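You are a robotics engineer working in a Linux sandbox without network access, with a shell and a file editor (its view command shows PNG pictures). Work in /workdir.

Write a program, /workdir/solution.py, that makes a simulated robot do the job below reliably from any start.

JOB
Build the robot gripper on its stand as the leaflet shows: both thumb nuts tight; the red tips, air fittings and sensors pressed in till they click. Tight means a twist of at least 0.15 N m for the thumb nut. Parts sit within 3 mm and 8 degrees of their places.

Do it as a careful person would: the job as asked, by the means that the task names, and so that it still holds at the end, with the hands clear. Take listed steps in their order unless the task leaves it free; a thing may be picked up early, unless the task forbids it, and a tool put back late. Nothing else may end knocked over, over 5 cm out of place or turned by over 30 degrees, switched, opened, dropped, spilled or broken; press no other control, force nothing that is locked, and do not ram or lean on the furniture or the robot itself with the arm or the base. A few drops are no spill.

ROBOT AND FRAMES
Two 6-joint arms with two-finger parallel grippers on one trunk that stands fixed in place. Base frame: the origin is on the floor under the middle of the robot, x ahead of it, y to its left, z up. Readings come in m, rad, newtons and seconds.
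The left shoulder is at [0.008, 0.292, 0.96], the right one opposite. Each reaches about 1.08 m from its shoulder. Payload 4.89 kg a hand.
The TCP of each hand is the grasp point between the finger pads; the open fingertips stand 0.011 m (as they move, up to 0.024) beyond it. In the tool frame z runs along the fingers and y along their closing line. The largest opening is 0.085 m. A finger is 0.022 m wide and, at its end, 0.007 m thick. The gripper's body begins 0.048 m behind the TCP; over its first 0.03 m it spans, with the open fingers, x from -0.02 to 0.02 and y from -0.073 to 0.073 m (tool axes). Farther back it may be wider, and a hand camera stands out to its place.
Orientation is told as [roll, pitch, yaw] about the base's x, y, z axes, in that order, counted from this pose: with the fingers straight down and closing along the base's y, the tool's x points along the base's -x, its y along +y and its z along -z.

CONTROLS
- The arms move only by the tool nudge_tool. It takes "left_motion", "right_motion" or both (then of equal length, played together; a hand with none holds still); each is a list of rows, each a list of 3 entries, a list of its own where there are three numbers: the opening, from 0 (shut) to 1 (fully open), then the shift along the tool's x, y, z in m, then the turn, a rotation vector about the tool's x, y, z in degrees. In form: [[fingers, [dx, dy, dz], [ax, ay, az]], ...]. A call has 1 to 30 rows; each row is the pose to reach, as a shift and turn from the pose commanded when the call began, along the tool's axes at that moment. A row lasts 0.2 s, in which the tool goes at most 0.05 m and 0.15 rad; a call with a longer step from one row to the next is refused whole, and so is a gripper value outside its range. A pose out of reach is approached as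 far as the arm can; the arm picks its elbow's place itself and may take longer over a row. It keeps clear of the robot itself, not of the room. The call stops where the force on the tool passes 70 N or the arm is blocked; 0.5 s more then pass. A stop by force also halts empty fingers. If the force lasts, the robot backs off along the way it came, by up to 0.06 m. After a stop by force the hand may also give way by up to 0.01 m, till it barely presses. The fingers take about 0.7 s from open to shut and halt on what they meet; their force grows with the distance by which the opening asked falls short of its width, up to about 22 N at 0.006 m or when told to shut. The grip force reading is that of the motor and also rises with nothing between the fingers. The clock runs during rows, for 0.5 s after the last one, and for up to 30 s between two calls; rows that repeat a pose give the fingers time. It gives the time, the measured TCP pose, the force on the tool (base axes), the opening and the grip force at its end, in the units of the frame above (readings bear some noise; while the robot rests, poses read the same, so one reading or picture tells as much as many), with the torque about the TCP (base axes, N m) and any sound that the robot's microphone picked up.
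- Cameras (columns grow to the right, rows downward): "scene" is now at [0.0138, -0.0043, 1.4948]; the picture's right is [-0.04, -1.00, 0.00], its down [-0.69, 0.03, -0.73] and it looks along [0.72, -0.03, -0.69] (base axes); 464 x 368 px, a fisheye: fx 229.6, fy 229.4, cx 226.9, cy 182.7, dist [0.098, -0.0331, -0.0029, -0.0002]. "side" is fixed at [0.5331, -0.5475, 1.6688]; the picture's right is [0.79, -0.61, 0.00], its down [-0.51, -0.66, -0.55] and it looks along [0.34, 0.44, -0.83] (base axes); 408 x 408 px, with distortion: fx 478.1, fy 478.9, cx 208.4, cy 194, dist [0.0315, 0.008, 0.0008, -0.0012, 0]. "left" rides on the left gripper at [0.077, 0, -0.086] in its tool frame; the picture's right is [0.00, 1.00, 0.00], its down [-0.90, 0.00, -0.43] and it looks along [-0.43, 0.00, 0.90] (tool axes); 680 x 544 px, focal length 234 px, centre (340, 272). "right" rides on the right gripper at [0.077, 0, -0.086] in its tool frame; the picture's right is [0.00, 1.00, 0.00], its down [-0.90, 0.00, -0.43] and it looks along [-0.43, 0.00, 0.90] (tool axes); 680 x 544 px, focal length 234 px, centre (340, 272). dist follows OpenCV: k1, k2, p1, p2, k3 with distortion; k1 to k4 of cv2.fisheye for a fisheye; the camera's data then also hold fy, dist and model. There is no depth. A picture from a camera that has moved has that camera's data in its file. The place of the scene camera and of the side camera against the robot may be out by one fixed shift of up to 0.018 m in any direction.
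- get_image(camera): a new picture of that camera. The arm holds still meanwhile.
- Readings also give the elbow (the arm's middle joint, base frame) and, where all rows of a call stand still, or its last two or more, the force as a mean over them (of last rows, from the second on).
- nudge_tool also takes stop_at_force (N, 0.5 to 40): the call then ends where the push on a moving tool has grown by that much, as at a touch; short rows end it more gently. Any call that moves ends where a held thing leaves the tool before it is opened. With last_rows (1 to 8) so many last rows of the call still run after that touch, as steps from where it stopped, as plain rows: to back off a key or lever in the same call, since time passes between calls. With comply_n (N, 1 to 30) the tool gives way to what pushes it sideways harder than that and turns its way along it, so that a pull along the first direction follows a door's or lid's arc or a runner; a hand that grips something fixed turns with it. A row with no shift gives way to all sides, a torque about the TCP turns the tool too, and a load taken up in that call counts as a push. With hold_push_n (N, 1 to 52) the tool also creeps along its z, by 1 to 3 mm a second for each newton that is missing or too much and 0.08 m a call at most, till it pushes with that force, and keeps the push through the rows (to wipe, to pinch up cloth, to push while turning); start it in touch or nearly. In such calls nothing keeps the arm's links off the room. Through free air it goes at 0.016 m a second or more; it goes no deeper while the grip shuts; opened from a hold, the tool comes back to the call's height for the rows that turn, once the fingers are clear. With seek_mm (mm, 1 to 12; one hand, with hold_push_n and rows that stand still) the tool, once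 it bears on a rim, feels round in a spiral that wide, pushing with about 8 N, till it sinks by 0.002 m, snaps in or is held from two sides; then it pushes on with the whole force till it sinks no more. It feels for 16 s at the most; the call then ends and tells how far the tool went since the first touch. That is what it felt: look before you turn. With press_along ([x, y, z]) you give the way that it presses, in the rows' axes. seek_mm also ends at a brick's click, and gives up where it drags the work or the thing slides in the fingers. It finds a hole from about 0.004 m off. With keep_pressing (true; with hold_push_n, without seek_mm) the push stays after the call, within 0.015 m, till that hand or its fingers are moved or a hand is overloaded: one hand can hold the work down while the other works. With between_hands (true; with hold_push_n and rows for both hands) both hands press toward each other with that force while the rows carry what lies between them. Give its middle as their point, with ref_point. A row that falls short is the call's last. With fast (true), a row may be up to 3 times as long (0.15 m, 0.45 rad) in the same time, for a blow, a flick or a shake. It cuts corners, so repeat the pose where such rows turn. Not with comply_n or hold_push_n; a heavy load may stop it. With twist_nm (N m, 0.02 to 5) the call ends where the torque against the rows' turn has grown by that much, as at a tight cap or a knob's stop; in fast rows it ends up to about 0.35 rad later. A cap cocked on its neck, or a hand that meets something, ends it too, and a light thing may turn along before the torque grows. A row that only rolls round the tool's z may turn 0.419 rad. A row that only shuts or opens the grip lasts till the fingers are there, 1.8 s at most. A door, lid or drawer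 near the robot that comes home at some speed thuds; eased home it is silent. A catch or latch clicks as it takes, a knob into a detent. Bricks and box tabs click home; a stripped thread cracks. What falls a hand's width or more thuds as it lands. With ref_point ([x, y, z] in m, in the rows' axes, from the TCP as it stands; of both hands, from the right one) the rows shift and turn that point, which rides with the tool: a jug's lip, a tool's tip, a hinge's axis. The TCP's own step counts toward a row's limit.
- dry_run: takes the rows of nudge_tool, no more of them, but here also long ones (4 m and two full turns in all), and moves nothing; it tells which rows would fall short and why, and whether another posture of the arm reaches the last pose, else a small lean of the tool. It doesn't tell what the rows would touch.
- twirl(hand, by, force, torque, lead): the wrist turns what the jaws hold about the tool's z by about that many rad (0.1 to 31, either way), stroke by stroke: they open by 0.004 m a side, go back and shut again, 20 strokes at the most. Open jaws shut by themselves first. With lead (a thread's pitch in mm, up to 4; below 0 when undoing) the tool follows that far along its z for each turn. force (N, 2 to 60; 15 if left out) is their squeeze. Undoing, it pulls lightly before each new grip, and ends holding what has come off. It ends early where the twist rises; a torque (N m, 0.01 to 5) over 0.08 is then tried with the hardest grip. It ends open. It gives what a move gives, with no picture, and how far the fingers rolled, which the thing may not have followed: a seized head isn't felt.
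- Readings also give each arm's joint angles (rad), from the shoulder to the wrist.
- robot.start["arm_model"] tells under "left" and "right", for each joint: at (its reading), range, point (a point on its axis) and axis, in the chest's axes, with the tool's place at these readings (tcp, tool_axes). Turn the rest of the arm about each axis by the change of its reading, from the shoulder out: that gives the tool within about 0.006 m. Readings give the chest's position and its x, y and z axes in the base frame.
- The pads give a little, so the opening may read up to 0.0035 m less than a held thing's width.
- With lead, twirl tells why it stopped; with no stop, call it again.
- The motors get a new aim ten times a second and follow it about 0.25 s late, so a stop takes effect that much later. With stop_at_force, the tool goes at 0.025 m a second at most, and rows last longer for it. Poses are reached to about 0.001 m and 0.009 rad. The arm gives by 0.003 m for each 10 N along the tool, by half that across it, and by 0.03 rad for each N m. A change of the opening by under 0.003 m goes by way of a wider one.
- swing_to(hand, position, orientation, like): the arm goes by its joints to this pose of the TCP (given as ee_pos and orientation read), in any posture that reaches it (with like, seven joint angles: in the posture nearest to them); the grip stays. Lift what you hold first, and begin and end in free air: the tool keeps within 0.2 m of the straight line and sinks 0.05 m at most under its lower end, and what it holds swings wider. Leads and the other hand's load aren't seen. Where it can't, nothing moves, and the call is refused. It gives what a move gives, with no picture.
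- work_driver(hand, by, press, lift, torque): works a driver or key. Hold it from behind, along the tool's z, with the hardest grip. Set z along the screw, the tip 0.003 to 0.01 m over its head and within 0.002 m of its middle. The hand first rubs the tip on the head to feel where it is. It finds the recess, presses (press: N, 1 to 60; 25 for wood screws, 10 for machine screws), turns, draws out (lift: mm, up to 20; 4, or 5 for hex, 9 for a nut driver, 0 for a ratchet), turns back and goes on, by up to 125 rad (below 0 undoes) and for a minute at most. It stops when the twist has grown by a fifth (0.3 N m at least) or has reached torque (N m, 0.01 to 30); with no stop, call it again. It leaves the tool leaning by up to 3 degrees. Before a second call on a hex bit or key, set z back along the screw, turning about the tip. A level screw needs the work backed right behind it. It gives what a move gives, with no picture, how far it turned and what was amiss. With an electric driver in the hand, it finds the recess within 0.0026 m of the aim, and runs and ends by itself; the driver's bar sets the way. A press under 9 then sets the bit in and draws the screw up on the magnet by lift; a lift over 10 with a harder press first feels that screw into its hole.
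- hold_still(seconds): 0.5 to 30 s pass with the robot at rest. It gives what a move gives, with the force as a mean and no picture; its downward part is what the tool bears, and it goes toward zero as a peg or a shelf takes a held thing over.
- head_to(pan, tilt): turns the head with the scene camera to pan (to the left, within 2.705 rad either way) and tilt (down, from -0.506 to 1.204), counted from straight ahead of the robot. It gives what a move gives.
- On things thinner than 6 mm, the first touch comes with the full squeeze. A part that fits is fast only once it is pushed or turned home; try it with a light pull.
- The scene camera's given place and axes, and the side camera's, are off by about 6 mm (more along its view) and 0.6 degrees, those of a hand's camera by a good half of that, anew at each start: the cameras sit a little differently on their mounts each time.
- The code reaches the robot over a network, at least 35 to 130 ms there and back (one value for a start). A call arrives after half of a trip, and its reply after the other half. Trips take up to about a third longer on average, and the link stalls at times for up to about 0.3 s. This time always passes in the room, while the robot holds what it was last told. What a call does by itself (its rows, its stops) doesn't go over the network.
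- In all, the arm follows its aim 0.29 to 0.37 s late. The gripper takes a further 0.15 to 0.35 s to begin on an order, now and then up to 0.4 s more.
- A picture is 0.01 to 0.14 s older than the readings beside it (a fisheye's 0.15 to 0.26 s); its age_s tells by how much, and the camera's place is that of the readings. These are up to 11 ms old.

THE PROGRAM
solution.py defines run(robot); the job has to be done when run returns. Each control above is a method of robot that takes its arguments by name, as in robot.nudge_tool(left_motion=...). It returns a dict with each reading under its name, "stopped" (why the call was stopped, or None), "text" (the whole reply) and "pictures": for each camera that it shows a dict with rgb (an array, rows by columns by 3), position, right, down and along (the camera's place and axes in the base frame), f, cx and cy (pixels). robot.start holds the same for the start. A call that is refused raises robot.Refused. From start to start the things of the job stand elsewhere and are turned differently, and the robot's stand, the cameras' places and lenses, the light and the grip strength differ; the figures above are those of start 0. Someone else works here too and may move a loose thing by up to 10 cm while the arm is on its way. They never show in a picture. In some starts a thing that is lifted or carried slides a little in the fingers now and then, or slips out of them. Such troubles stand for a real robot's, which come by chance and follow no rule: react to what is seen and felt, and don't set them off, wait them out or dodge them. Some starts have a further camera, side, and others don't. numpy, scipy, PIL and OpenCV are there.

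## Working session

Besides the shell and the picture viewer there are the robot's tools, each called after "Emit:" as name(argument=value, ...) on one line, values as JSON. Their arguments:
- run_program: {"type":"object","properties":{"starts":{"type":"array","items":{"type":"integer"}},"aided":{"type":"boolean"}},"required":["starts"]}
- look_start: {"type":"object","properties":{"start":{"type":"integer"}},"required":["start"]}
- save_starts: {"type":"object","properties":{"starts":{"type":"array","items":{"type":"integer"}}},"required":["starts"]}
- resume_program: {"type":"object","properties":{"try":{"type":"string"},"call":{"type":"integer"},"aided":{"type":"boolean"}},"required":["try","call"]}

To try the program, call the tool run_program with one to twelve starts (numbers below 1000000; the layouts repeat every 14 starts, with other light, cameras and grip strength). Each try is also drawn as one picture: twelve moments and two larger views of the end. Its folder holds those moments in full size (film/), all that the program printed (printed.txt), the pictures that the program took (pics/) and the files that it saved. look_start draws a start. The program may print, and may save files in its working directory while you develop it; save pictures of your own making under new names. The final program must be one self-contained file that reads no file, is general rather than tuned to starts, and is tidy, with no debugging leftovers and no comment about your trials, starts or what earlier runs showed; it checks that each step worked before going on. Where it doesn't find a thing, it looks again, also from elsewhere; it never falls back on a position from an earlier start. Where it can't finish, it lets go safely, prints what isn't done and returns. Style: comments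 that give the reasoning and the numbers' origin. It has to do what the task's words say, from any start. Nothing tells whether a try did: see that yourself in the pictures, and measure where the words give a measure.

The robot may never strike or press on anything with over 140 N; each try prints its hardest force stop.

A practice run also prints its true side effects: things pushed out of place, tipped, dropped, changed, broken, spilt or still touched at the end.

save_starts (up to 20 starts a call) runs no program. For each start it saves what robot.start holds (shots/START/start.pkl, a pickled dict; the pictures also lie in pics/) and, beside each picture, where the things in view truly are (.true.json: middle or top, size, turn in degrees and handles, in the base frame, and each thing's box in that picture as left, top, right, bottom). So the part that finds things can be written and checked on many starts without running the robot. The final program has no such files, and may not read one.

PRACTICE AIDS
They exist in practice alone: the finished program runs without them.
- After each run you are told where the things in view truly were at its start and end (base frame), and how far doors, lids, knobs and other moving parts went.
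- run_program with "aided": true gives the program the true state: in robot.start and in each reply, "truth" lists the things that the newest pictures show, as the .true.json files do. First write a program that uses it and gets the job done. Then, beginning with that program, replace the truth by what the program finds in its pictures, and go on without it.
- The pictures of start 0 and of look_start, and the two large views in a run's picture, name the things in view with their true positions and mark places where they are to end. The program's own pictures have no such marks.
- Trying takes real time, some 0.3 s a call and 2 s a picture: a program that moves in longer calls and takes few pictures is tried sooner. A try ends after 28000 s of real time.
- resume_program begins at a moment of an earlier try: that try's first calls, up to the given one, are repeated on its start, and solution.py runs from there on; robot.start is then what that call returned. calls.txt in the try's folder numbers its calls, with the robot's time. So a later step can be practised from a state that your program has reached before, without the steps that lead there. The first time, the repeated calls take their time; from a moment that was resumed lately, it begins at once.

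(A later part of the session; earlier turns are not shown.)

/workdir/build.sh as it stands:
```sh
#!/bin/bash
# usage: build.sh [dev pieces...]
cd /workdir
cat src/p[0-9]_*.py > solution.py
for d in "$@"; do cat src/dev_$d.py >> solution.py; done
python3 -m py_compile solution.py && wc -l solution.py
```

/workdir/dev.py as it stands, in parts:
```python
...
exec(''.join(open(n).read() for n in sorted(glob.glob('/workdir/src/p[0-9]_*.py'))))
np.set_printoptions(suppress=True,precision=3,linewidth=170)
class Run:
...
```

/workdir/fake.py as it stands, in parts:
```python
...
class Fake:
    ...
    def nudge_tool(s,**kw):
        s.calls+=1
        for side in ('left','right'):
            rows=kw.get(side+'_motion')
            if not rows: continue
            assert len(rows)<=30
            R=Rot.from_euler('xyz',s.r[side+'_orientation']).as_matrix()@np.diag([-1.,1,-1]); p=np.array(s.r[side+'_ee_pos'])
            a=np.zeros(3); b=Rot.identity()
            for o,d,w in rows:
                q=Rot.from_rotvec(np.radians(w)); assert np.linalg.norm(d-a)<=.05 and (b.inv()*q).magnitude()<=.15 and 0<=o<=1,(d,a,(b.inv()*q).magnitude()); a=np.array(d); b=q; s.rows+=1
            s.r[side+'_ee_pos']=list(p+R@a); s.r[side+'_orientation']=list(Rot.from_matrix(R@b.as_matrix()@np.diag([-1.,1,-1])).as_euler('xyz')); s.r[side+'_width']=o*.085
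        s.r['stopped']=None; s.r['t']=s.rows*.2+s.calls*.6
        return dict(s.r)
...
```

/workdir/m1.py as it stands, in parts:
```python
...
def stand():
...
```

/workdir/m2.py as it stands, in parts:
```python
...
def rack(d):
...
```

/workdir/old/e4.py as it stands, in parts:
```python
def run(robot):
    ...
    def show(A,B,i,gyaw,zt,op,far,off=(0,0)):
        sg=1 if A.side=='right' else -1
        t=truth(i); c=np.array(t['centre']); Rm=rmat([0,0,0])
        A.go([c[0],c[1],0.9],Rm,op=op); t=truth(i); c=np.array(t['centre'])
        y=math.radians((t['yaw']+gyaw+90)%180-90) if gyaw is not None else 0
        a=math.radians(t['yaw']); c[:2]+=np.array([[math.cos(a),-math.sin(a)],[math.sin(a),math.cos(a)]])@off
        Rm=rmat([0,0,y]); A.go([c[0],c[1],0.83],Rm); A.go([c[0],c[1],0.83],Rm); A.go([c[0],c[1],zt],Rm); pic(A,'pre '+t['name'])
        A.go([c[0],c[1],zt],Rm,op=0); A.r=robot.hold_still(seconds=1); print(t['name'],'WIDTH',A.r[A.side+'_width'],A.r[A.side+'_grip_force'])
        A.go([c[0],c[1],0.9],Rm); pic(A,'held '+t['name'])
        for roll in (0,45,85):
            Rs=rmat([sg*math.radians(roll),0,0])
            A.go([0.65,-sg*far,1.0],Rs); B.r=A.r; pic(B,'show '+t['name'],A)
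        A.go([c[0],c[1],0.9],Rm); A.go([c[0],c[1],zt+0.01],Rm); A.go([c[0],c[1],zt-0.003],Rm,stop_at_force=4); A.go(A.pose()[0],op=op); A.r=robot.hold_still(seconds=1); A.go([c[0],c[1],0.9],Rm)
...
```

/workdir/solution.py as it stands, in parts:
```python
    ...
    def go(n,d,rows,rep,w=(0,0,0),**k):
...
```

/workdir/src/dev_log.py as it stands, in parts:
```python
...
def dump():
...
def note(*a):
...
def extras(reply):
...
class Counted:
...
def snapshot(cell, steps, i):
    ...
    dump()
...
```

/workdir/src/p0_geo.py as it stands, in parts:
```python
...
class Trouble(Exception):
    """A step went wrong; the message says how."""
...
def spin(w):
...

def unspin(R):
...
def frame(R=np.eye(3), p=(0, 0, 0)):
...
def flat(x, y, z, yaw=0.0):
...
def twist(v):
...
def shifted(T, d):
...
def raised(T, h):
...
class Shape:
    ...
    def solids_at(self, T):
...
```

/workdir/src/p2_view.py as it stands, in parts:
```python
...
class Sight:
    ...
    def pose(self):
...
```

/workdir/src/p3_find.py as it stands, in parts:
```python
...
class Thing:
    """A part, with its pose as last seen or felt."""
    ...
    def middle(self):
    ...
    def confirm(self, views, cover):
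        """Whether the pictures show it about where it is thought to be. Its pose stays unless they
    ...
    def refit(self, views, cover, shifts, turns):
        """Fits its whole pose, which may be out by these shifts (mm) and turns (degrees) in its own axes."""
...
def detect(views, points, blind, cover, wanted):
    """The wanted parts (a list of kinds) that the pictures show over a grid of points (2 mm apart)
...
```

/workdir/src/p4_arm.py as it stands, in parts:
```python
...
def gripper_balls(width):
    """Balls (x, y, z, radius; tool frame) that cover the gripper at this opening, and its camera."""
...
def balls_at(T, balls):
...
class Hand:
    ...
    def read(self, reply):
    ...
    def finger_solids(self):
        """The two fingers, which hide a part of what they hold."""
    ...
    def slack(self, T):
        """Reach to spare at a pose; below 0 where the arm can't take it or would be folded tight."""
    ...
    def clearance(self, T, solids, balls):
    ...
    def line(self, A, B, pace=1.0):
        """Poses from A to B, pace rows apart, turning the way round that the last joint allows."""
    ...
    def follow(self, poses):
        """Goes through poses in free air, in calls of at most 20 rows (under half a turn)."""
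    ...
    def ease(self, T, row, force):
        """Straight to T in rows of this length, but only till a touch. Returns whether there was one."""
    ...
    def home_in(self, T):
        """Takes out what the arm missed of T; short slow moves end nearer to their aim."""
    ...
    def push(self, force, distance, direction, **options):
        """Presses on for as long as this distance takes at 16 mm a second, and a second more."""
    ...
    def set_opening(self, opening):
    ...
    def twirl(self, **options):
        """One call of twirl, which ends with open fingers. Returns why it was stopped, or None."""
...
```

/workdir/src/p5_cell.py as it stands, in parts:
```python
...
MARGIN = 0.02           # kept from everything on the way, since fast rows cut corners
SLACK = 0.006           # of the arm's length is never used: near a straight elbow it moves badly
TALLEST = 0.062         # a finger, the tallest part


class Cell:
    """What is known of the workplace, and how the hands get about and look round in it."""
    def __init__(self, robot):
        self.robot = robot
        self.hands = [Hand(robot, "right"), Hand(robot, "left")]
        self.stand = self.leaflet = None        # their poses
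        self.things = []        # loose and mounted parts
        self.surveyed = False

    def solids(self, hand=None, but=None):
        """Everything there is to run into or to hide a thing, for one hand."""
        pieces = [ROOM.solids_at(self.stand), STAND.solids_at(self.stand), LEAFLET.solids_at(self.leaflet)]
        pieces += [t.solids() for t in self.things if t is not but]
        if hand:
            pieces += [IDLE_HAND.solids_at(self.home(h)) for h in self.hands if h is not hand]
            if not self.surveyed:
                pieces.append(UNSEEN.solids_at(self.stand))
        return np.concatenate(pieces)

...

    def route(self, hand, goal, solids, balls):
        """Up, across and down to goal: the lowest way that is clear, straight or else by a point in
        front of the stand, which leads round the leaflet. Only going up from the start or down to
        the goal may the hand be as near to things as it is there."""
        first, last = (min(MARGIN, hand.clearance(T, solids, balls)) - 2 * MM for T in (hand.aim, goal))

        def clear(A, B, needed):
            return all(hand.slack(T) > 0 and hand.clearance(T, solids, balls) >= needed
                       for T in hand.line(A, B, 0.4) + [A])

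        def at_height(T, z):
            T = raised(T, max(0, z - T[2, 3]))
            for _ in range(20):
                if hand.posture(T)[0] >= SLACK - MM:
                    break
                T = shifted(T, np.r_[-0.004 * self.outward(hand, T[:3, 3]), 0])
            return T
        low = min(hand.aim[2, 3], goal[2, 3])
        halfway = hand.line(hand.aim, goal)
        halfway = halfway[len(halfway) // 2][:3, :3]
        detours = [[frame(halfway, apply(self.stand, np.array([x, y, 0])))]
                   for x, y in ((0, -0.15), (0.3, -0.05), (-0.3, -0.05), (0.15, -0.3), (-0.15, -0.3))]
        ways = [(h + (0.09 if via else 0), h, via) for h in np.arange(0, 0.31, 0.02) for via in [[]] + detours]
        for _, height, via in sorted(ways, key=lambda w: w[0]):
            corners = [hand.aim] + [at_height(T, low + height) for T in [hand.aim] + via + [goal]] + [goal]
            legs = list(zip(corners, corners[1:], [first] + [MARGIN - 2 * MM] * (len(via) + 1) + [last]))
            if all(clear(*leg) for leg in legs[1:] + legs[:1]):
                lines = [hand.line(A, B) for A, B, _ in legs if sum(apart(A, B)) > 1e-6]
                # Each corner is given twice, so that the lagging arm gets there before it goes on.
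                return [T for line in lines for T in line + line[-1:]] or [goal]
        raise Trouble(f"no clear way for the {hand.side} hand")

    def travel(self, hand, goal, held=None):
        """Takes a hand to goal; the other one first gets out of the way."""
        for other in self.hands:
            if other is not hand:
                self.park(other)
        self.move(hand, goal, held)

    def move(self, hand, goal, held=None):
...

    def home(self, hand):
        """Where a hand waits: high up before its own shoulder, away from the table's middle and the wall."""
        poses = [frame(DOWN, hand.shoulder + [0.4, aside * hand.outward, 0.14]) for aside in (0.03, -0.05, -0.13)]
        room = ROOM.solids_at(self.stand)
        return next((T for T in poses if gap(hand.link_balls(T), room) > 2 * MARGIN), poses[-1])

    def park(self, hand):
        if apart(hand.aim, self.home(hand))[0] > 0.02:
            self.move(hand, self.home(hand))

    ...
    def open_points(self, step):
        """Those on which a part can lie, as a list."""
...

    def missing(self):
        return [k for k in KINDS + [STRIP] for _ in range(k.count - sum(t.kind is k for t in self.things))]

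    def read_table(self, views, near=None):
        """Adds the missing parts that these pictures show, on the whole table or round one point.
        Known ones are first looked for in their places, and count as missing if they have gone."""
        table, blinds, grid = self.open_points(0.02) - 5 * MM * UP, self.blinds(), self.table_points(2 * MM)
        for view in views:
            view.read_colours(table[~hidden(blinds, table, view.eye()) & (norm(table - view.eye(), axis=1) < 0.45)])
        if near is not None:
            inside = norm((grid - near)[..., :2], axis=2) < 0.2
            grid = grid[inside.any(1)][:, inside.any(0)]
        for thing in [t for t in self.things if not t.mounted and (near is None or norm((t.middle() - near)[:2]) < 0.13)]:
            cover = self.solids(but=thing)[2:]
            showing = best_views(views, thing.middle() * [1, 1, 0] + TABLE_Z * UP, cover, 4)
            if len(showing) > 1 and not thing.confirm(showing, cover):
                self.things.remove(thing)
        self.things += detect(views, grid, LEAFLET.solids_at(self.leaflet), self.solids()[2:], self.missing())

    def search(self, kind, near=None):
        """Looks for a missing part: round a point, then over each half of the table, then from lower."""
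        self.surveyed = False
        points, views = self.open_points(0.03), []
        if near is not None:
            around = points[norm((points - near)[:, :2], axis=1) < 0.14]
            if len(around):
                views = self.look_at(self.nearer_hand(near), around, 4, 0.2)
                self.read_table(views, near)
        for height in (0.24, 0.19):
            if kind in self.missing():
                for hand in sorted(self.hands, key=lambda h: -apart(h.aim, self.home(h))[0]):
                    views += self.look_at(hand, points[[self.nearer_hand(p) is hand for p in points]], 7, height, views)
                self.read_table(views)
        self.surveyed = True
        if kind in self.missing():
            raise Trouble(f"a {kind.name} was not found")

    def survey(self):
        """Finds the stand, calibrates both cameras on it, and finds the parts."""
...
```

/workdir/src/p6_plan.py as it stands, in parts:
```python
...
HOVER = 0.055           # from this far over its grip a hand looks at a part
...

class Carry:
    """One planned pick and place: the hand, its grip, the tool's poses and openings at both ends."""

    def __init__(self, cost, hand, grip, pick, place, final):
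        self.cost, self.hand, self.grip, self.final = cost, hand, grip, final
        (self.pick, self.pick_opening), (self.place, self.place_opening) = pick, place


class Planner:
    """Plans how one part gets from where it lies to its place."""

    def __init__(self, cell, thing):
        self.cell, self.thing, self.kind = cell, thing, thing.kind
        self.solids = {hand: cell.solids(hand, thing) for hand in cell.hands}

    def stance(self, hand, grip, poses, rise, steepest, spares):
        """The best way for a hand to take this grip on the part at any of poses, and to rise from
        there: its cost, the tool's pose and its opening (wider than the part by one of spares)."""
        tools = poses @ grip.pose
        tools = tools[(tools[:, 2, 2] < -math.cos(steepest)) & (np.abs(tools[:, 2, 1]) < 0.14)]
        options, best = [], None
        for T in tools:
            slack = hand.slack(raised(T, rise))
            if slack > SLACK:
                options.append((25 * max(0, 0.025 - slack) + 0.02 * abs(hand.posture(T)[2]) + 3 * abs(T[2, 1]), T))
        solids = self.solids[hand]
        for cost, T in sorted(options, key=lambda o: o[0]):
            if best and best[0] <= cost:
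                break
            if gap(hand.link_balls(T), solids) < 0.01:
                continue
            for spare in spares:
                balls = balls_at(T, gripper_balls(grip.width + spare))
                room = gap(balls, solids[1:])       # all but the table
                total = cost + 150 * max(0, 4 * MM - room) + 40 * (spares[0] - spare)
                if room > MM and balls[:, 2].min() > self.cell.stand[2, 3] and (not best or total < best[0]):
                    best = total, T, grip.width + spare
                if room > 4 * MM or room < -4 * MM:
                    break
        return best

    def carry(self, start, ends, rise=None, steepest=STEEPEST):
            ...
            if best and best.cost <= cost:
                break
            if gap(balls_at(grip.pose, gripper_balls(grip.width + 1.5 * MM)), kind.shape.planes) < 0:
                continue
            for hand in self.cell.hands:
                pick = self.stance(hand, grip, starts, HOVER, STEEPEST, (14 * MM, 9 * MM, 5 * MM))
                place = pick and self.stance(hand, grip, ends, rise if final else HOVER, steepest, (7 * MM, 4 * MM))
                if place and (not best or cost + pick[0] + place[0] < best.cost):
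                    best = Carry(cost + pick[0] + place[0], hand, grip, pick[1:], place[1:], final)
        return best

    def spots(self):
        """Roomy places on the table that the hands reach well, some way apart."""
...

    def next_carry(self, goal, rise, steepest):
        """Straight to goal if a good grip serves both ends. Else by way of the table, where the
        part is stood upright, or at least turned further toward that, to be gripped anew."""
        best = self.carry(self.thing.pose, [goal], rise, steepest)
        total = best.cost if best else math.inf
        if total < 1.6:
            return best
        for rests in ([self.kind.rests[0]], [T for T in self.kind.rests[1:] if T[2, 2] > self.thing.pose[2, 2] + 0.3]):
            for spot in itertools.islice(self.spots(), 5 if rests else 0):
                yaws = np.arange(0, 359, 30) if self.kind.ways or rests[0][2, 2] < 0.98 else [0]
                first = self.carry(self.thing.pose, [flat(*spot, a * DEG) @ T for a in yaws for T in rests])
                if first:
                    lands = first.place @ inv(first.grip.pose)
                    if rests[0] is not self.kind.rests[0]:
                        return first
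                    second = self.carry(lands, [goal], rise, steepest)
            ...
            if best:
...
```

```bash
cd /workdir && python3 - <<'E'
s=open('src/p5_cell.py').read()
def rep(a,b):
    global s
    assert s.count(a)==1,(s.count(a),a)
    s=s.replace(a,b)
rep('''TALLEST = 0.062         # a finger, the tallest part
''','')
rep('''        self.stand = self.leaflet = None        # their poses
        self.things = []        # loose and mounted parts
''','''        self.stand = self.leaflet = self.riser = None       # their poses
        self.things = []        # loose and mounted parts
        self.lost = {}          # where a missing part of each kind was last known to be
''')
rep('''        pieces += [t.solids() for t in self.things if t is not but]
''','''        pieces += [t.solids() for t in self.things if t is not but and all(t is not h.load for h in self.hands)]
        if self.riser is not None:
            pieces.append(RISER.solids_at(self.riser))
''')
rep('''    def route(self, hand, goal, solids, balls):''','''    def route(self, hand, goal):''')
rep('''the goal may the hand be as near to things as it is there."""
        first, last = (min(MARGIN, hand.clearance(T, solids, balls)) - 2 * MM for T in (hand.aim, goal))

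        def clear(A, B, needed):
            return all(hand.slack(T) > 0 and hand.clearance(T, solids, balls) >= needed
''','''the goal may the hand be as near to things as it is there. Across, it stays over the
        tallest part everywhere, since someone may have moved one."""
        known, balls = self.solids(hand), hand.balls()
        first, last = ((known, min(MARGIN, hand.clearance(T, known, balls)) - 2 * MM) for T in (hand.aim, goal))
        across = np.concatenate([known, UNSEEN.solids_at(self.stand)]), MARGIN - 2 * MM

        def clear(A, B, rule):
            solids, needed = rule
            return all(hand.slack(T) > 0 and hand.clearance(T, solids, balls) >= needed
''')
rep('''[first] + [MARGIN - 2 * MM] * (len(via) + 1) + [last]''','''[first] + [across] * (len(via) + 1) + [last]''')
old=s[s.index('    def travel(self'):s.index('    def home(self')]
rep(old,'''    def travel(self, hand, goal):
        """Takes a hand to goal; the other one first gets out of the way."""
        for other in self.hands:
            if other is not hand:
                self.park(other)
        hand.follow(self.route(hand, goal))

''')
rep("            self.move(hand, self.home(hand))","            hand.follow(self.route(hand, self.home(hand)))")
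rep('''    def missing(self):
''','''    def loose(self, kind):
        return [t for t in self.things if t.kind is kind and not t.mounted]

    def lose(self, thing, near):
        self.things.remove(thing)
        self.lost[thing.kind] = near

    def missing(self):
''')
rep('''                self.things.remove(thing)
        self.things += detect(views, grid, LEAFLET.solids_at(self.leaflet), self.solids()[2:], self.missing())
''','''                self.lose(thing, thing.middle())
        self.things += detect(views, grid, LEAFLET.solids_at(self.leaflet), self.solids()[2:], self.missing())
        for cover in self.loose(COVER):
            if self.riser is None and cover.pose[2, 3] > TABLE_Z + RISE / 2:
                self.riser = raised(cover.pose, -RISE)
''')
rep('''    def search(self, kind, near=None):
        """Looks for a missing part: round a point, then over each half of the table, then from lower."""
        self.surveyed = False
        points, views = self.open_points(0.03), []
''','''    def search(self, kind):
        """Looks for a missing part: where it was lost, then over each half of the table, then from lower."""
        self.surveyed = False
        points, views, near = self.open_points(0.03), [], self.lost.get(kind)
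''')
rep('''        if kind in self.missing():
            raise Trouble(f"a {kind.name} was not found")
''','')
s=s.rstrip('\n')+'\n\n\n'
open('src/p5_cell.py','w').write(s)

s=open('src/p6_plan.py').read()
old=s[s.index('class Carry:'):s.index('    def stance(')]
rep(old,'''class Carry:
    """One planned pick and place: the part, the hand, its grip, and the tool's pose and opening at
    both ends. It is final if it ends in the part's place in the gripper, not on the table."""

    def __init__(self, thing, cost, hand, grip, pick, place, final):
        self.thing, self.cost, self.hand, self.grip, self.final = thing, cost, hand, grip, final
        (self.pick, self.pick_opening), (self.place, self.place_opening) = pick, place
        self.start, self.end = self.pick @ inv(grip.pose), self.place @ inv(grip.pose)      # the part's poses


class Planner:
    """Plans how one part gets from where it lies to its place; coming are parts not yet mounted
    that are to count as if they were."""

    def __init__(self, cell, thing, coming=()):
        self.cell, self.thing, self.kind = cell, thing, thing.kind
        self.solids = {hand: np.concatenate([cell.solids(hand, thing)] + [t.solids() for t in coming]) for hand in cell.hands}

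''')
rep("best = Carry(cost + pick[0]","best = Carry(self.thing, cost + pick[0]")
old=s[s.index('    def next_carry('):]
rep(old,'''    def ferries(self, rests):
        """Carries to the best spots of the table, to lie there in one of these ways."""
        for spot in itertools.islice(self.spots(), 5 if rests else 0):
            yaws = np.arange(0, 359, 30) if self.kind.ways or rests[0][2, 2] < 0.98 else [0]
            carry = self.carry(self.thing.pose, [flat(*spot, a * DEG) @ T for a in yaws for T in rests])
            if carry:
                yield carry

    def next_carry(self, goal, rise, steepest):
        """Straight to goal if a good grip serves both ends. Else by way of the table, where the
        part is stood upright, or at least turned further toward that, to be gripped anew."""
        best = self.carry(self.thing.pose, [goal], rise, steepest)
        if not best or best.cost > 1.6:
            for first in self.ferries(self.kind.rests[:1]):
                second = self.carry(first.end, [goal], rise, steepest)
                if second and (not best or 0.6 + 0.3 * first.cost + second.cost < best.cost):
                    return first
        return best or next(self.ferries([T for T in self.kind.rests[1:] if T[2, 2] > self.thing.pose[2, 2] + 0.3]), None)


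''')
open('src/p6_plan.py','w').write(s)
E
cat > src/p7_job.py <<'E'
# ---------------------------------------------------------------- the job

class Step:
    """One part of the leaflet. place is its pose on the stand, or on the part of the step onto;
    rise how far over that it first meets a pin or a rim (mm); steepest how far the tool may lean."""

    def __init__(self, kind, x, y, z, yaw, rise, onto=None, steepest=35):
        self.kind, self.place, self.onto = kind, flat(x * MM, y * MM, z * MM, yaw * DEG), onto
        self.rise, self.steepest = rise * MM, steepest * DEG
        self.clicks = kind in (TIP, SENSOR, FITTING)
        self.thing = None       # the part, once it is mounted

    def goal(self, stand):
        if not self.onto:
            return stand @ self.place
        return (self.onto.thing.pose if self.onto.thing else self.onto.goal(stand)) @ self.place


def leaflet_steps():
    """The leaflet's steps 2 to 12 in their order (step 1 is the bare stand). Heights add up from the
    block's top, 30 mm over the table; the studs end at 103.5 mm."""
    sides = (1, -1)
    racks = [Step(RACK, 0, 15.05 * a, 62, 90 - 90 * a, 12) for a in sides]
    fingers = [Step(FINGER, 19.1, -6.4, 20.5, 0, 13.5, rack) for rack in racks]
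    return [*(Step(DOWEL, 22 * a, 0, 14, 0, 16) for a in sides),
            Step(ADAPTER, 0, 0, 30, 0, 73.5), Step(HOUSING, 0, 0, 44, 0, 59.5),
            Step(PINION, 0, 0, 62, 0, 18), *racks, Step(COVER, 0, 0, 74, 0, 29.5),
            *(Step(COLLAR, 47 * a, 0, 82, 0, 21.5) for a in sides),
            *(Step(NUT, 47 * a, 0, 91, 0, 12.5, steepest=4) for a in sides), *fingers,
            *(Step(TIP, 0, -8.8, 44, 0, 16, finger) for finger in fingers),
            *(Step(FITTING, 74.7 * a, -13.9 * a, 48, 0, 14) for a in sides),
            *(Step(SENSOR, 74.7 * a, 13.9 * a, 44, 0, 18) for a in sides)]


E
cat > src/p8_act.py <<'E'
# ---------------------------------------------------------------- handling parts

APPROACH = 12 * MM      # a part is brought in this far over its first touch
THREAD = 6.1 * MM       # a nut drops onto its stud till this far from tight; the pitch is 1 mm
TIGHT = 0.3             # N m, twice what the job asks
ROUNDING = 1.2 * MM     # a part's top lies about so far over its drawn edges
# How far a mounted part may sit from its place: shifts (mm) and turns (degrees) in its own axes.
# A rack can slide in the housing, and a finger leans on its rack.
PLAY = {RACK: ((2, 0.3, 0.3), (0.3, 0.3, 0.3)), FINGER: ((1.2, 0.7, 0.7), (3, 2, 1.5)), TIP: ((1, 1, 1), (2, 2, 2))}
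NO_PLAY = (0.5, 0.5, 0.5), (0.5, 0.5, 0.5)


class Worker:
    """Does the steps, checks each, and makes good what goes wrong."""

    def __init__(self, cell, steps):
        self.cell, self.steps = cell, steps
        self.last_look = None       # the newest picture of the gripper being built

    def cover(self, hand, thing):
        """What can hide a part from a hand's camera."""
        return np.concatenate([self.cell.solids(but=thing)[2:], hand.finger_solids()]
                              + ([hand.load.solids()] if hand.load and hand.load is not thing else []))

    def hover(self, hand, tool, opening):
        """A pose over tool, and an opening, with which the camera sees past the fingers."""
        solids = self.cell.solids(hand)
        for wide, height in itertools.product((FULL, opening + 0.025, opening), (HOVER, HOVER + 0.025, HOVER + 0.05)):
            T, wide = raised(tool, height), min(wide, FULL)
            if hand.slack(T) > SLACK / 2 and hand.clearance(T, solids, gripper_balls(wide)) > 8 * MM:
                return T, wide
        return raised(tool, HOVER), opening

    def pick(self, carry):
        hand, grip, thing = carry.hand, carry.grip, carry.thing
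        thing.pose = carry.start
        above, hand.opening = self.hover(hand, carry.pick, carry.pick_opening)
        self.cell.travel(hand, above)
        view = hand.view()
        there = thing.confirm([view], self.cover(hand, thing))
        note("hover", view.n, *thing.dbg)
        if not there:
            raise Trouble(f"the {thing.kind.name} is no longer where it was")
        tool = thing.pose @ grip.pose
        hand.set_opening(carry.pick_opening)
        hand.go(raised(tool, hand.aim[2, 3] - tool[2, 3] - 10 * MM))
        if hand.ease(tool, 5 * MM, 6):
            raise Trouble(f"the fingers met something on the way to the {thing.kind.name}")
        e = err(tool, hand.pose)
        hand.home_in(tool)
        hand.set_opening(max(0, grip.width - 10 * MM))      # well past the 6 mm that give the full squeeze
        note("shut", hand.width / MM, e[:3], err(tool, hand.pose), hand.force, hand.reply[hand.side + "_grip_force"])
        if not -4 * MM < hand.width - grip.width < 2 * MM:
            hand.set_opening(carry.pick_opening)
            raise Trouble(f"the fingers didn't get the {thing.kind.name}")
        # The pads centre the part and square it; only along them does it stay where it stood.
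        off = inv(hand.pose) @ tool
        hand.load, hand.hold = thing, twist([off[0, 3], 0, off[2, 3], 0, unspin(off)[1], 0]) @ inv(grip.pose)
        hand.go(raised(hand.aim, HOVER))

    def check_hold(self, hand):
        """Looks whether the load has slid down in the fingers. One picture tells that to about 1 mm;
        a swivel it tells only for the big parts."""
        thing, view, cover = hand.load, hand.view(), hand.finger_solids()
        pivot = flat(*hand.pose[:3, 3])

        def pose_of(x):
            return pivot @ frame(spin(x[3] * hand.pose[:3, 1]), x[:3]) @ inv(pivot) @ hand.pose @ hand.hold

        spread = [0.4 * MM, 0.4 * MM, MM, 0.05 if thing.kind.size > 0.1 else 1e-5]
        x, match = max((fit(thing.kind.shape, pose_of, [0, 0, -slide * MM, 0], spread, [view], (3, 2, 2), cover)
                        for slide in (0, 3, 6, 9)), key=lambda f: f[1] + 5 * f[0][2])
        note("hold", view.n, match, x[:3] / MM, x[3] / DEG, hand.width / MM)
        LOG.setdefault('held', []).append((view.n, thing.kind.name, hand.hold))
        if match > 0.45 and (x[2] < -2 * MM or abs(x[3]) > 1.5 * DEG):
            thing.pose = pose_of(x)
            hand.hold = inv(hand.pose) @ thing.pose
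        return view

    def let_go(self, hand, opening):
        hand.load = None
        hand.set_opening(opening)
        hand.go(raised(hand.pose, 0.04))

    def set_down(self, hand, pose, opening):
        """Lowers the load onto the table till it touches."""
        thing = hand.load
        self.cell.travel(hand, raised(pose, 15 * MM) @ inv(hand.hold))
        self.check_hold(hand)
        if not hand.ease(raised(pose, 4 * MM) @ inv(hand.hold), 3 * MM, 5):
            hand.ease(raised(pose, -3 * MM) @ inv(hand.hold), MM, 4)
        note("set", err(pose, thing.pose))
        thing.pose = frame(pose[:3, :3], np.r_[thing.pose[:2, 3], pose[2, 3]])
        self.let_go(hand, opening)

    def enter(self, hand, step, goal):
        """Lowers the load into its place, feels for the hole if it meets the rim, and pushes it home.
        Returns how far it has stopped short, and whether it clicked."""
        axis, heard = goal[:3, 2], ""

        def tool_at(height):
            return shifted(goal, height * axis) @ inv(hand.hold)

        def short():
            return (hand.load.pose - goal)[:3, 3] @ axis - (THREAD if step.kind is NUT else 0)

        touched = hand.ease(tool_at(step.rise + 3 * MM), 3 * MM, 5)
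        if not touched:
            hand.home_in(tool_at(step.rise + 3 * MM))
            note("near", err(goal, hand.load.pose))
            touched = hand.ease(tool_at(step.rise - 4 * MM), MM, 5)
        note("enter", touched, err(goal, hand.load.pose), hand.force)
        for force, seek in ((8, touched), (10, True)) + ((20, False), (30, False)) * step.clicks:
            if force == 10 and step.clicks and short() < step.rise / 2:
                continue
            hand.push(force, short(), -axis, **({"seek_mm": 3} if seek else {}))
            heard += hand.reply["text"]
            note("push", force, seek, (hand.reply['stopped'] or '')[:40], err(goal, hand.load.pose), hand.force, extras(hand.reply))
            if "snap" in heard if step.clicks else short() < 1.5 * MM:
                break
            if force >= 10 and short() > step.rise - 3 * MM:
                break
        return short(), "snap" in heard

    def tighten(self, hand):
        """Spins a nut down till it takes the twist. Six turns of thread come first."""
        rolled = 0.0
        for _ in range(6):
            stopped = hand.twirl(by=31, torque=TIGHT, lead=1)
            note("twirl", stopped, hand.pose[:3, 3] / MM, hand.width / MM, hand.reply[hand.side + '_wrist_torque'], extras(hand.reply))
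            if stopped:
                return "torque asked for" in stopped
        return False

    def press(self, hand, thing, grip, high, force):
        """Presses on a part's top with the fingertips, from up to high over its place. Returns how
        far over its place it then stands; that is below 0 if nothing was there."""
        opening = grip.width - 6 * MM if thing.kind in (HOUSING, COVER, COLLAR) else 0.0     # astride a pin or stud
        tool, balls = thing.pose @ grip.pose, gripper_balls(opening)
        tool = next(raised(tool, h + ROUNDING) for h in np.arange(0.06, -0.03, -0.25 * MM)
                    if gap(balls_at(raised(tool, h), balls), thing.solids()) < 0)
        hand.go(raised(tool, high + 15 * MM))
        hand.set_opening(opening)
        hand.ease(raised(tool, high + 4 * MM), 3 * MM, 5)
        if hand.ease(raised(tool, -5 * MM), MM, 5):
            hand.push(force, high, -UP)
        over = hand.pose[2, 3] - tool[2, 3]
        note("press", over / MM, hand.force, extras(hand.reply))
        hand.go(raised(hand.pose, 0.04))
        return over

    def insert(self, carry, step):
        """Mounts the part that the hand holds, and checks that it sits."""
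        hand, thing, cell = carry.hand, carry.thing, self.cell
        turn = inv(step.goal(cell.stand)) @ carry.end       # the one of its like turns that was planned
        cell.travel(hand, raised(carry.end, step.rise + APPROACH) @ inv(hand.hold))
        for _ in range(3):
            view = self.check_hold(hand)
            if step.onto:
                base = step.onto.thing
                base.refit([view, self.last_look], self.cover(hand, base), *PLAY[base.kind])
                note("base", *base.dbg, err(step.onto.goal(cell.stand), base.pose))
            goal = step.goal(cell.stand) @ turn
            short, clicked = self.enter(hand, step, goal)
            if short < step.rise - 3 * MM - (THREAD if step.kind is NUT else 0):
                break
            hand.go(raised(goal, step.rise + APPROACH) @ inv(hand.hold))
        else:
            raise Trouble(f"the {thing.kind.name} would not go into its place")
        sure = short < 1.5 * MM and clicked == step.clicks
        if step.kind is NUT:
            sure = False
            tight = self.tighten(hand)
            hand.go(raised(hand.pose, 0.04))
            if not tight:
                raise Trouble("the thumb nut didn't get tight")
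        else:
            self.let_go(hand, carry.place_opening)
        thing.pose = goal
        above, hand.opening = self.hover(hand, goal @ carry.grip.pose, carry.place_opening)
        hand.follow(hand.line(hand.aim, above) + [above] * 2)
        self.last_look = hand.view()
        LOG.setdefault('after', []).append((self.last_look.n, thing.kind.name, goal, True))
        seen = Thing(thing.kind, goal)
        there = seen.refit([self.last_look], self.cover(hand, thing), *PLAY.get(thing.kind, NO_PLAY))
        note("after", self.last_look.n, *seen.dbg)
        if not (sure and there):
            over = self.press(hand, thing, carry.grip, max(0, short), 35 if step.clicks else 12)
            if abs(over) > 2.5 * MM:
                raise Trouble(f"the {thing.kind.name} doesn't sit in its place")
        thing.pose = (seen.pose if thing.kind in PLAY else goal) @ inv(turn)
        thing.mounted, step.thing = True, thing

    def recover(self, carry):
        """After a mishap: puts down what is still held, or else looks what has become of the part."""
        hand, thing = carry.hand, carry.thing
        if hand.load:
            try:
                return self.put_down(hand, carry)
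            except Trouble:
                if hand.load:
                    raise
        near = hand.pose[:3, 3]
        hand.go(raised(hand.pose, max(0.02, TABLE_Z + 0.11 - near[2])))
        self.cell.lose(thing, near)
        self.cell.search(thing.kind)
        note("found", [(t.kind.name, (t.middle() / MM).round(), t.pose[2, :3].round(2), round(t.match, 2)) for t in self.cell.things[-2:]])

    def put_down(self, hand, carry):
        """Puts the load back where it was taken from."""
        self.set_down(hand, carry.start, carry.pick_opening)

    def plan(self, step):
        cell, goal = self.cell, step.goal(self.cell.stand)
        if not cell.loose(step.kind):
            cell.search(step.kind)
        if not cell.loose(step.kind):
            raise Trouble(f"a {step.kind.name} was not found")
        for thing in sorted(cell.loose(step.kind), key=lambda t: norm(t.middle() - goal[:3, 3])):
            carry = Planner(cell, thing).next_carry(goal, step.rise + APPROACH, step.steepest)
            if carry:
                return carry
        raise Trouble(f"no hand can take the {step.kind.name}")

    def attempt(self, carry, step=None):
        note("==", carry.thing.kind.name, carry.hand.side, carry.final, carry.cost, carry.grip.family, carry.grip.corners[:, 2].min() / MM)
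        try:
            self.pick(carry)
            if carry.final:
                self.insert(carry, step)
            else:
                self.set_down(carry.hand, carry.end, carry.place_opening)
        except Trouble as trouble:
            note("TROUBLE", str(trouble), carry.hand.pose[:3, 3] / MM)
            self.recover(carry)

    def clear_stand(self):
        """Moves parts away from the stand that the growing gripper would make hard to take."""
        cell = self.cell
        for kind in KINDS:
            before = itertools.takewhile(lambda s: s.kind is not kind, self.steps)
            coming = [Thing(s.kind, s.goal(cell.stand)) for s in before]
            for thing in cell.loose(kind):
                if thing in cell.things and norm((thing.middle() - cell.stand[:3, 3])[:2]) < 0.15:
                    later = next(Planner(cell, thing, coming).ferries(kind.rests[:1]), None)
                    if not later or later.cost > 1.5:
                        now = next(Planner(cell, thing).ferries(kind.rests[:1]), None)
                        if now and (not later or later.cost > now.cost + 0.7):
                            self.attempt(now)

    def mount(self, step):
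        for _ in range(10):
            self.attempt(self.plan(step), step)
            if step.thing:
                return
        raise Trouble(f"the {step.kind.name} could not be mounted")


E
cat > src/dev_exp.py <<'E'
def run(robot):
    robot = Counted(robot)
    try:
        cell, steps = Cell(robot), leaflet_steps()
        cell.survey()
        note('missing', [k.name for k in cell.missing()], 'cpu', time.process_time())
        worker = Worker(cell, steps)
        snapshot(cell, steps, -1)
        worker.clear_stand()
        for i in range(20):
            snapshot(cell, steps, i)
            note('#### step', i, 't', max(h.reply['t'] for h in cell.hands), 'cpu', time.process_time())
            worker.mount(steps[i])
        snapshot(cell, steps, 20)
        for h in cell.hands: cell.park(h)
        _print('DONE')
    except Exception:
        print(traceback.format_exc()); _print("EXC", traceback.format_exc()[-200:])
        snapshot(cell, steps, 99)
    dump()
import sys
_print = print
def print(*a, **k):
    with open('notes.txt', 'a') as f: _print(*a, **{**k, 'file': f})
E
./build.sh log exp
cat > t16.py <<'E'
from dev import *
from fake import Fake
K={k.name:k for k in KINDS+[STRIP]}
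def load(n):
    L=pickle.load(open(f'old/lay{n}.pkl','rb')); c=Cell(Fake(n)); c.stand,c.leaflet,c.surveyed=L['stand'],L['leaf'],True
    c.things=[Thing(K[k],p) for k,p in L['things']]; return c
LOG={'calls':0}
class W(Worker):
    def attempt(s,k,step=None):
        th=k.thing; c=s.cell; h=k.hand; t=time.time()
        s.out+=f'{th.kind.name[:4]}:{k.hand.side[0]}{k.cost:.1f}/{k.grip.family[0]},{k.grip.family[1]/DEG:.0f},{k.grip.family[2]:.0f},z{k.grip.corners[:,2].min()*1e3:.0f}'+(' ' if k.final else '> ')
        try:
            th.pose=k.start; above,h.opening=s.hover(h,k.pick,k.pick_opening); c.travel(h,above); h.opening=k.grip.width; h.go(k.pick); h.load,h.hold=th,inv(k.grip.pose); h.opening-=.01; h.robot.pad=.01
            h.go(raised(h.aim,HOVER)); c.travel(h,raised(k.place,step.rise+APPROACH if k.final else .015)); h.go(k.place); h.load=None; h.robot.pad=0; h.opening=k.place_opening; h.go(raised(h.pose,.04))
        except Trouble as e: s.out+=f'[{e}] '; h.load=None; h.robot.pad=0
        th.pose=k.end
        if k.final: th.pose=step.goal(c.stand); th.mounted=True; step.thing=th
if __name__=='__main__':
  for n in map(int,sys.argv[1:]):
    c=load(n); t0=time.time(); w=W(c,leaflet_steps()); w.out=''
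    for h in c.hands: h.opening=FULL; h.go(c.home(h))
    w.clear_stand(); w.out+=f'({time.time()-t0:.0f}s) '
    for st in w.steps:
        try: w.mount(st)
        except Trouble as e: w.out+='FAIL '+str(e)+' '
    print(n,round(time.time()-t0),w.out,flush=True)
E
sed -i "s/s.r\[side+'_width'\]=o\*.085/s.r[side+'_width']=o*.085+getattr(s,'pad',0)/; s/s.r\['stopped'\]=None;/s.r['stopped']=None; s.r['text']='';/" fake.py
(python3 t16.py 2 9 8 0 1 3 > old/o1.txt 2>&1 &) ; timeout 570 python3 t16.py 5 7 10 6 11 13; cat old/o1.txt
```

```text
1750 solution.py
Traceback (most recent call last):
  File "/workdir/t16.py", line 21, in <module>
    for h in c.hands: h.opening=FULL; h.go(c.home(h))
                                      ~~~~^^^^^^^^^^^
  File "<string>", line 942, in go
  File "<string>", line 937, in follow
  File "<string>", line 922, in play
NameError: name 'LOG' is not definedTraceback (most recent call last):
  File "/workdir/t16.py", line 21, in <module>
    for h in c.hands: h.opening=FULL; h.go(c.home(h))
                                      ~~~~^^^^^^^^^^^
  File "<string>", line 942, in go
  File "<string>", line 937, in follow
  File "<string>", line 922, in play
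NameError: name 'LOG' is not defined
```

```bash
cd /workdir && sed -i "s/^np.set_printoptions(suppress=True,precision=3,linewidth=170)/&\nLOG={'calls':0}\ndef note(*a): pass/" dev.py && sed -i "/^LOG={'calls':0}/d" t16.py && (nohup python3 t16.py 2 9 8 0 1 3 > old/o1.txt 2>&1 &) ; (nohup python3 t16.py 5 7 10 6 11 13 > old/o2.txt 2>&1 &); sleep 240; cat old/o1.txt old/o2.txt
```

```text
5 103 red :l0.2/0,15,0,z7> (11s) dowe:l0.5/0,0,0,z17 dowe:l0.5/0,0,0,z17 adap:l0.1/0,0,0,z5 hous:l0.0/0,0,0,z6 pini:l1.1/0,-30,4,z5> pini:l0.4/0,0,0,z13 rack:l0.3/0,-3,0,z14 rack:l0.2/0,0,-4,z17 cove:l0.1/0,0,0,z2 coll:l0.4/0,-3,0,z2 coll:r2.0/0,45,8,z1> coll:l1.2/0,-15,-4,z2 thum:l0.3/0,-3,0,z9 thum:r-0.0/0,0,0,z4> thum:l1.0/0,-3,8,z9 fing:r0.7/0,15,0,z24 fing:l0.1/0,-3,0,z24 red :l0.1/0,-3,0,z3 red :l0.0/0,0,0,z3 air :r0.1/0,0,4,z22 air :r-0.0/0,0,0,z20> air :l0.9/0,-15,0,z22 sens:r0.7/0,0,-8,z27 sens:l0.3/0,0,8,z27 
7 68 (4s) dowe:r0.5/0,0,0,z17 dowe:r0.5/0,0,0,z17 adap:l0.1/0,0,0,z2 hous:l0.0/0,0,0,z6 pini:l0.4/0,0,0,z13 rack:l0.2/0,0,-4,z17 rack:l0.9/1,30,0,z12> rack:l0.2/0,0,-4,z17 cove:l0.0/0,0,0,z2 coll:l0.4/0,0,0,z2 coll:l0.2/0,0,0,z2 thum:r0.2/0,0,0,z9 thum:l0.1/0,0,0,z9 fing:l0.0/0,0,0,z25 fing:l-0.0/0,0,0,z25 red :l0.0/0,0,0,z3 red :l0.0/0,0,0,z3 air :r0.1/0,0,4,z22 air :l0.1/0,0,-4,z22 sens:r0.3/0,0,8,z27 sens:l0.3/0,0,-8,z27 
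10 61 (4s) dowe:r0.5/0,0,0,z17 dowe:r0.7/0,-3,0,z18 adap:l0.0/0,0,0,z2 hous:l1.2/0,-22,0,z6 pini:l2.4/0,-52,-8,z11> pini:l0.4/0,0,0,z13 rack:l0.2/0,0,-4,z17 rack:l1.6/0,30,0,z14 cove:l0.0/0,0,0,z2 coll:r0.2/0,0,0,z2 coll:l0.4/0,0,0,z2 thum:l0.1/0,0,0,z9 thum:l0.1/0,0,0,z9 fing:r0.0/0,0,0,z25 fing:l0.0/0,0,0,z25 red :r-0.0/0,0,0,z3 red :l0.0/0,0,0,z3 air :r0.1/0,0,4,z22 air :l0.1/0,0,-4,z22 sens:r0.3/0,0,8,z27 sens:l0.3/0,0,-8,z27 
```

Emit:
run_program(starts=[7,10,1,5])

```text
start 7: the program ran to its end; ended at 1455 s after 531 calls; force stops 0; side effects: none; picture: runs/016_start7/film.png
truly, at the start (base frame, m): adapter plate middle [0.801, 0.272, 0.747], turned -120.0 degrees; gripper housing middle [0.919, 0.258, 0.758], turned -132.0 degrees; pinion middle [0.661, 0.377, 0.75], turned -15.0 degrees; cover plate middle [0.687, 0.304, 0.756], turned -136.0 degrees; short dowel middle [0.519, -0.013, 0.754], turned 54.0 degrees; toothed rack middle [0.747, 0.41, 0.757], turned 41.0 degrees; spacer collar middle [0.468, 0.088, 0.744], turned -16.0 degrees; gripper finger middle [0.578, -0.193, 0.77], turned -59.0 degrees; short dowel middle [0.589, -0.267, 0.754], turned -48.0 degrees; toothed rack middle [1.014, 0.235, 0.757], turned -161.0 degrees; spacer collar middle [0.814, 0.14, 0.744], turned -177.0 degrees; gripper finger middle [0.593, 0.259, 0.77], turned 23.0 degrees; thumb nut middle [0.539, 0.087, 0.749], turned -116.0 degrees; finger tip middle [0.457, -0.13, 0.751], turned 103.0 degrees; air fitting middle [0.623, 0.047, 0.759], turned -120.0 degrees; jaw sensor middle [0.486, -0.053, 0.764], turned -126.0 degrees
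truly, at the end (base frame, m): adapter plate middle [0.718, 0.145, 0.777], turned 45.0 degrees; gripper housing middle [0.718, 0.145, 0.802], turned -135.0 degrees; pinion middle [0.718, 0.145, 0.812], turned -39.0 degrees; cover plate middle [0.718, 0.145, 0.818], turned -135.0 degrees; short dowel middle [0.703, 0.13, 0.768], turned 69.0 degrees; toothed rack middle [0.729, 0.134, 0.819], turned -135.0 degrees; spacer collar middle [0.751, 0.179, 0.826], turned 5.0 degrees; gripper finger middle [0.726, 0.164, 0.853], turned 45.0 degrees; short dowel middle [0.733, 0.16, 0.768], turned -3.0 degrees; toothed rack middle [0.708, 0.156, 0.819], turned 45.0 degrees; spacer collar middle [0.684, 0.112, 0.826], turned 62.0 degrees; gripper finger middle [0.71, 0.125, 0.853], turned -134.0 degrees; thumb nut middle [0.751, 0.178, 0.84], turned -139.0 degrees; finger tip middle [0.734, 0.157, 0.877], turned -135.0 degrees; air fitting middle [0.655, 0.101, 0.807], turned -120.0 degrees; jaw sensor middle [0.76, 0.208, 0.808], turned -21.0 degrees
DONE

start 10: the program ran to its end; ended at 174 s after 72 calls; force stops 0; side effects: none; picture: runs/016_start10/film.png
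truly, at the start (base frame, m): adapter plate middle [0.92, 0.399, 0.747], turned 72.0 degrees; gripper housing middle [0.989, 0.193, 0.758], turned -138.0 degrees; pinion middle [1.051, 0.096, 0.75], turned 173.0 degrees; cover plate middle [0.854, 0.234, 0.756], turned -136.0 degrees; short dowel middle [0.647, -0.308, 0.754], turned 161.0 degrees; toothed rack middle [0.956, 0.284, 0.757], turned -131.0 degrees; spacer collar middle [0.904, 0.105, 0.744], turned 82.0 degrees; gripper finger middle [0.671, 0.261, 0.77], turned -52.0 degrees; short dowel middle [0.674, -0.272, 0.754], turned 71.0 degrees; toothed rack middle [1.074, 0.323, 0.757], turned 144.0 degrees; spacer collar middle [0.644, 0.016, 0.744], turned -95.0 degrees; gripper finger middle [0.731, 0.151, 0.77], turned -54.0 degrees; thumb nut middle [0.597, -0.13, 0.749], turned 118.0 degrees; finger tip middle [0.603, 0.183, 0.751], turned -149.0 degrees; air fitting middle [0.595, -0.036, 0.759], turned 170.0 degrees; jaw sensor middle [0.471, -0.077, 0.764], turned -58.0 degrees
truly, at the end (base frame, m): adapter plate middle [0.92, 0.399, 0.747], turned 72.0 degrees; gripper housing middle [0.989, 0.193, 0.758], turned -138.0 degrees; cover plate middle [0.854, 0.234, 0.756], turned -136.0 degrees; short dowel middle [0.773, 0.059, 0.768], turned -154.0 degrees; toothed rack middle [0.956, 0.284, 0.757], turned -131.0 degrees; spacer collar middle [0.904, 0.105, 0.744], turned 82.0 degrees; gripper finger middle [0.671, 0.261, 0.77], turned -52.0 degrees; short dowel middle [0.674, -0.272, 0.754], turned 71.0 degrees; toothed rack middle [1.074, 0.323, 0.757], turned 144.0 degrees; spacer collar middle [0.644, 0.016, 0.744], turned -95.0 degrees; gripper finger middle [0.731, 0.151, 0.77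], turned -54.0 degrees; thumb nut middle [0.597, -0.13, 0.749], turned 118.0 degrees; finger tip middle [0.603, 0.183, 0.751], turned -149.0 degrees; air fitting middle [0.595, -0.036, 0.759], turned 170.0 degrees; jaw sensor middle [0.471, -0.077, 0.764], turned -58.0 degrees; thumb nut middle [0.645, 0.124, 0.749], turned 21.0 degrees
EXC .plan(step), step)
                 ~~~~~~~~~^^^^^^
  File "solution.py", line 1640, in plan
    raise Trouble(f"no hand can take the {step.kind.name}")
<run_path>.Trouble: no hand can take the dowel

start 1: the program ran to its end; ended at 1221 s after 441 calls; force stops 0; side effects: none; picture: runs/016_start1/film.png
truly, at the start (base frame, m): adapter plate middle [0.663, 0.104, 0.747], turned -103.0 degrees; gripper housing middle [0.866, 0.324, 0.758], turned -89.0 degrees; pinion middle [1.102, 0.39, 0.75], turned 127.0 degrees; cover plate middle [0.685, 0.25, 0.756], turned -103.0 degrees; short dowel middle [0.725, -0.153, 0.754], turned -160.0 degrees; toothed rack middle [0.747, 0.403, 0.757], turned -178.0 degrees; spacer collar middle [0.975, -0.176, 0.744], turned -108.0 degrees; gripper finger middle [0.68, 0.001, 0.77], turned 37.0 degrees; short dowel middle [0.816, 0.018, 0.754], turned 94.0 degrees; toothed rack middle [0.913, 0.449, 0.757], turned -17.0 degrees; spacer collar middle [0.736, -0.195, 0.744], turned -50.0 degrees; gripper finger middle [1.014, -0.24, 0.77], turned 101.0 degrees; thumb nut middle [0.921, 0.098, 0.749], turned -66.0 degrees; finger tip middle [0.777, 0.221, 0.751], turned -43.0 degrees; air fitting middle [0.804, -0.1, 0.759], turned 86.0 degrees; jaw sensor middle [0.801, -0.053, 0.764], turned 103.0 degrees
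truly, at the end (base frame, m): adapter plate middle [0.856, 0.11, 0.777], turned -90.0 degrees; gripper housing middle [0.856, 0.11, 0.802], turned 90.0 degrees; pinion middle [0.856, 0.11, 0.812], turned 155.0 degrees; cover plate middle [0.856, 0.11, 0.818], turned 90.0 degrees; short dowel middle [0.855, 0.132, 0.768], turned 137.0 degrees; toothed rack middle [0.871, 0.11, 0.819], turned -90.0 degrees; spacer collar middle [0.855, 0.063, 0.826], turned -70.0 degrees; gripper finger middle [0.68, 0.001, 0.77], turned 37.0 degrees; short dowel middle [0.855, 0.088, 0.768], turned 5.0 degrees; toothed rack middle [0.841, 0.11, 0.819], turned 90.0 degrees; spacer collar middle [0.855, 0.156, 0.826], turned 24.0 degrees; gripper finger middle [1.014, -0.24, 0.77], turned 101.0 degrees; thumb nut middle [0.855, 0.063, 0.84], turned -109.0 degrees; finger tip middle [0.777, 0.221, 0.751], turned -43.0 degrees; air fitting middle [0.804, -0.1, 0.759], turned 86.0 degrees; jaw sensor middle [0.801, -0.053, 0.764], turned 103.0 degrees
EXC n(step), step)
                 ~~~~~~~~~^^^^^^
  File "solution.py", line 1640, in plan
    raise Trouble(f"no hand can take the {step.kind.name}")
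<run_path>.Trouble: no hand can take the thumb nut

start 5: the program ran to its end; ended at 1316 s after 514 calls; force stops 0; side effects: none; picture: runs/016_start5/film.png
truly, at the start (base frame, m): adapter plate middle [0.841, 0.261, 0.747], turned -93.0 degrees; gripper housing middle [0.924, 0.259, 0.758], turned -89.0 degrees; pinion middle [1.082, 0.297, 0.75], turned -50.0 degrees; cover plate middle [0.687, 0.199, 0.756], turned -114.0 degrees; short dowel middle [0.717, -0.105, 0.754], turned 10.0 degrees; toothed rack middle [0.833, 0.352, 0.757], turned -16.0 degrees; spacer collar middle [1.094, -0.225, 0.744], turned 162.0 degrees; gripper finger middle [0.762, -0.154, 0.77], turned -45.0 degrees; short dowel middle [0.75, -0.026, 0.754], turned -107.0 degrees; toothed rack middle [0.753, 0.392, 0.757], turned 173.0 degrees; spacer collar middle [0.711, 0.051, 0.744], turned 138.0 degrees; gripper finger middle [0.85, -0.115, 0.77], turned -112.0 degrees; thumb nut middle [0.682, -0.089, 0.749], turned 71.0 degrees; finger tip middle [0.69, -0.204, 0.751], turned 166.0 degrees; air fitting middle [0.813, -0.208, 0.759], turned 136.0 degrees; jaw sensor middle [0.701, -0.139, 0.764], turned 119.0 degrees
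truly, at the end (base frame, m): adapter plate middle [0.855, 0.061, 0.777], turned 90.0 degrees; gripper housing middle [0.855, 0.06, 0.802], turned -90.0 degrees; cover plate middle [0.855, 0.06, 0.818], turned 90.0 degrees; short dowel middle [0.855, 0.082, 0.768], turned -95.0 degrees; toothed rack middle [0.87, 0.06, 0.819], turned -90.0 degrees; spacer collar middle [0.855, 0.108, 0.826], turned 12.0 degrees; gripper finger middle [0.848, 0.079, 0.853], turned 90.0 degrees; short dowel middle [0.855, 0.039, 0.768], turned -167.0 degrees; toothed rack middle [0.84, 0.06, 0.819], turned 90.0 degrees; spacer collar middle [0.856, 0.013, 0.826], turned 171.0 degrees; gripper finger middle [0.863, 0.041, 0.853], turned -90.0 degrees; thumb nut middle [0.855, 0.013, 0.84], turned 55.0 degrees; finger tip middle [0.858, 0.079, 0.877], turned 90.0 degrees; air fitting middle [0.841, -0.015, 0.807], turned -149.0 degrees; jaw sensor middle [0.842, 0.135, 0.808], turned 90.0 degrees; thumb nut middle [0.855, 0.107, 0.84], turned 93.0 degrees
DONE
```

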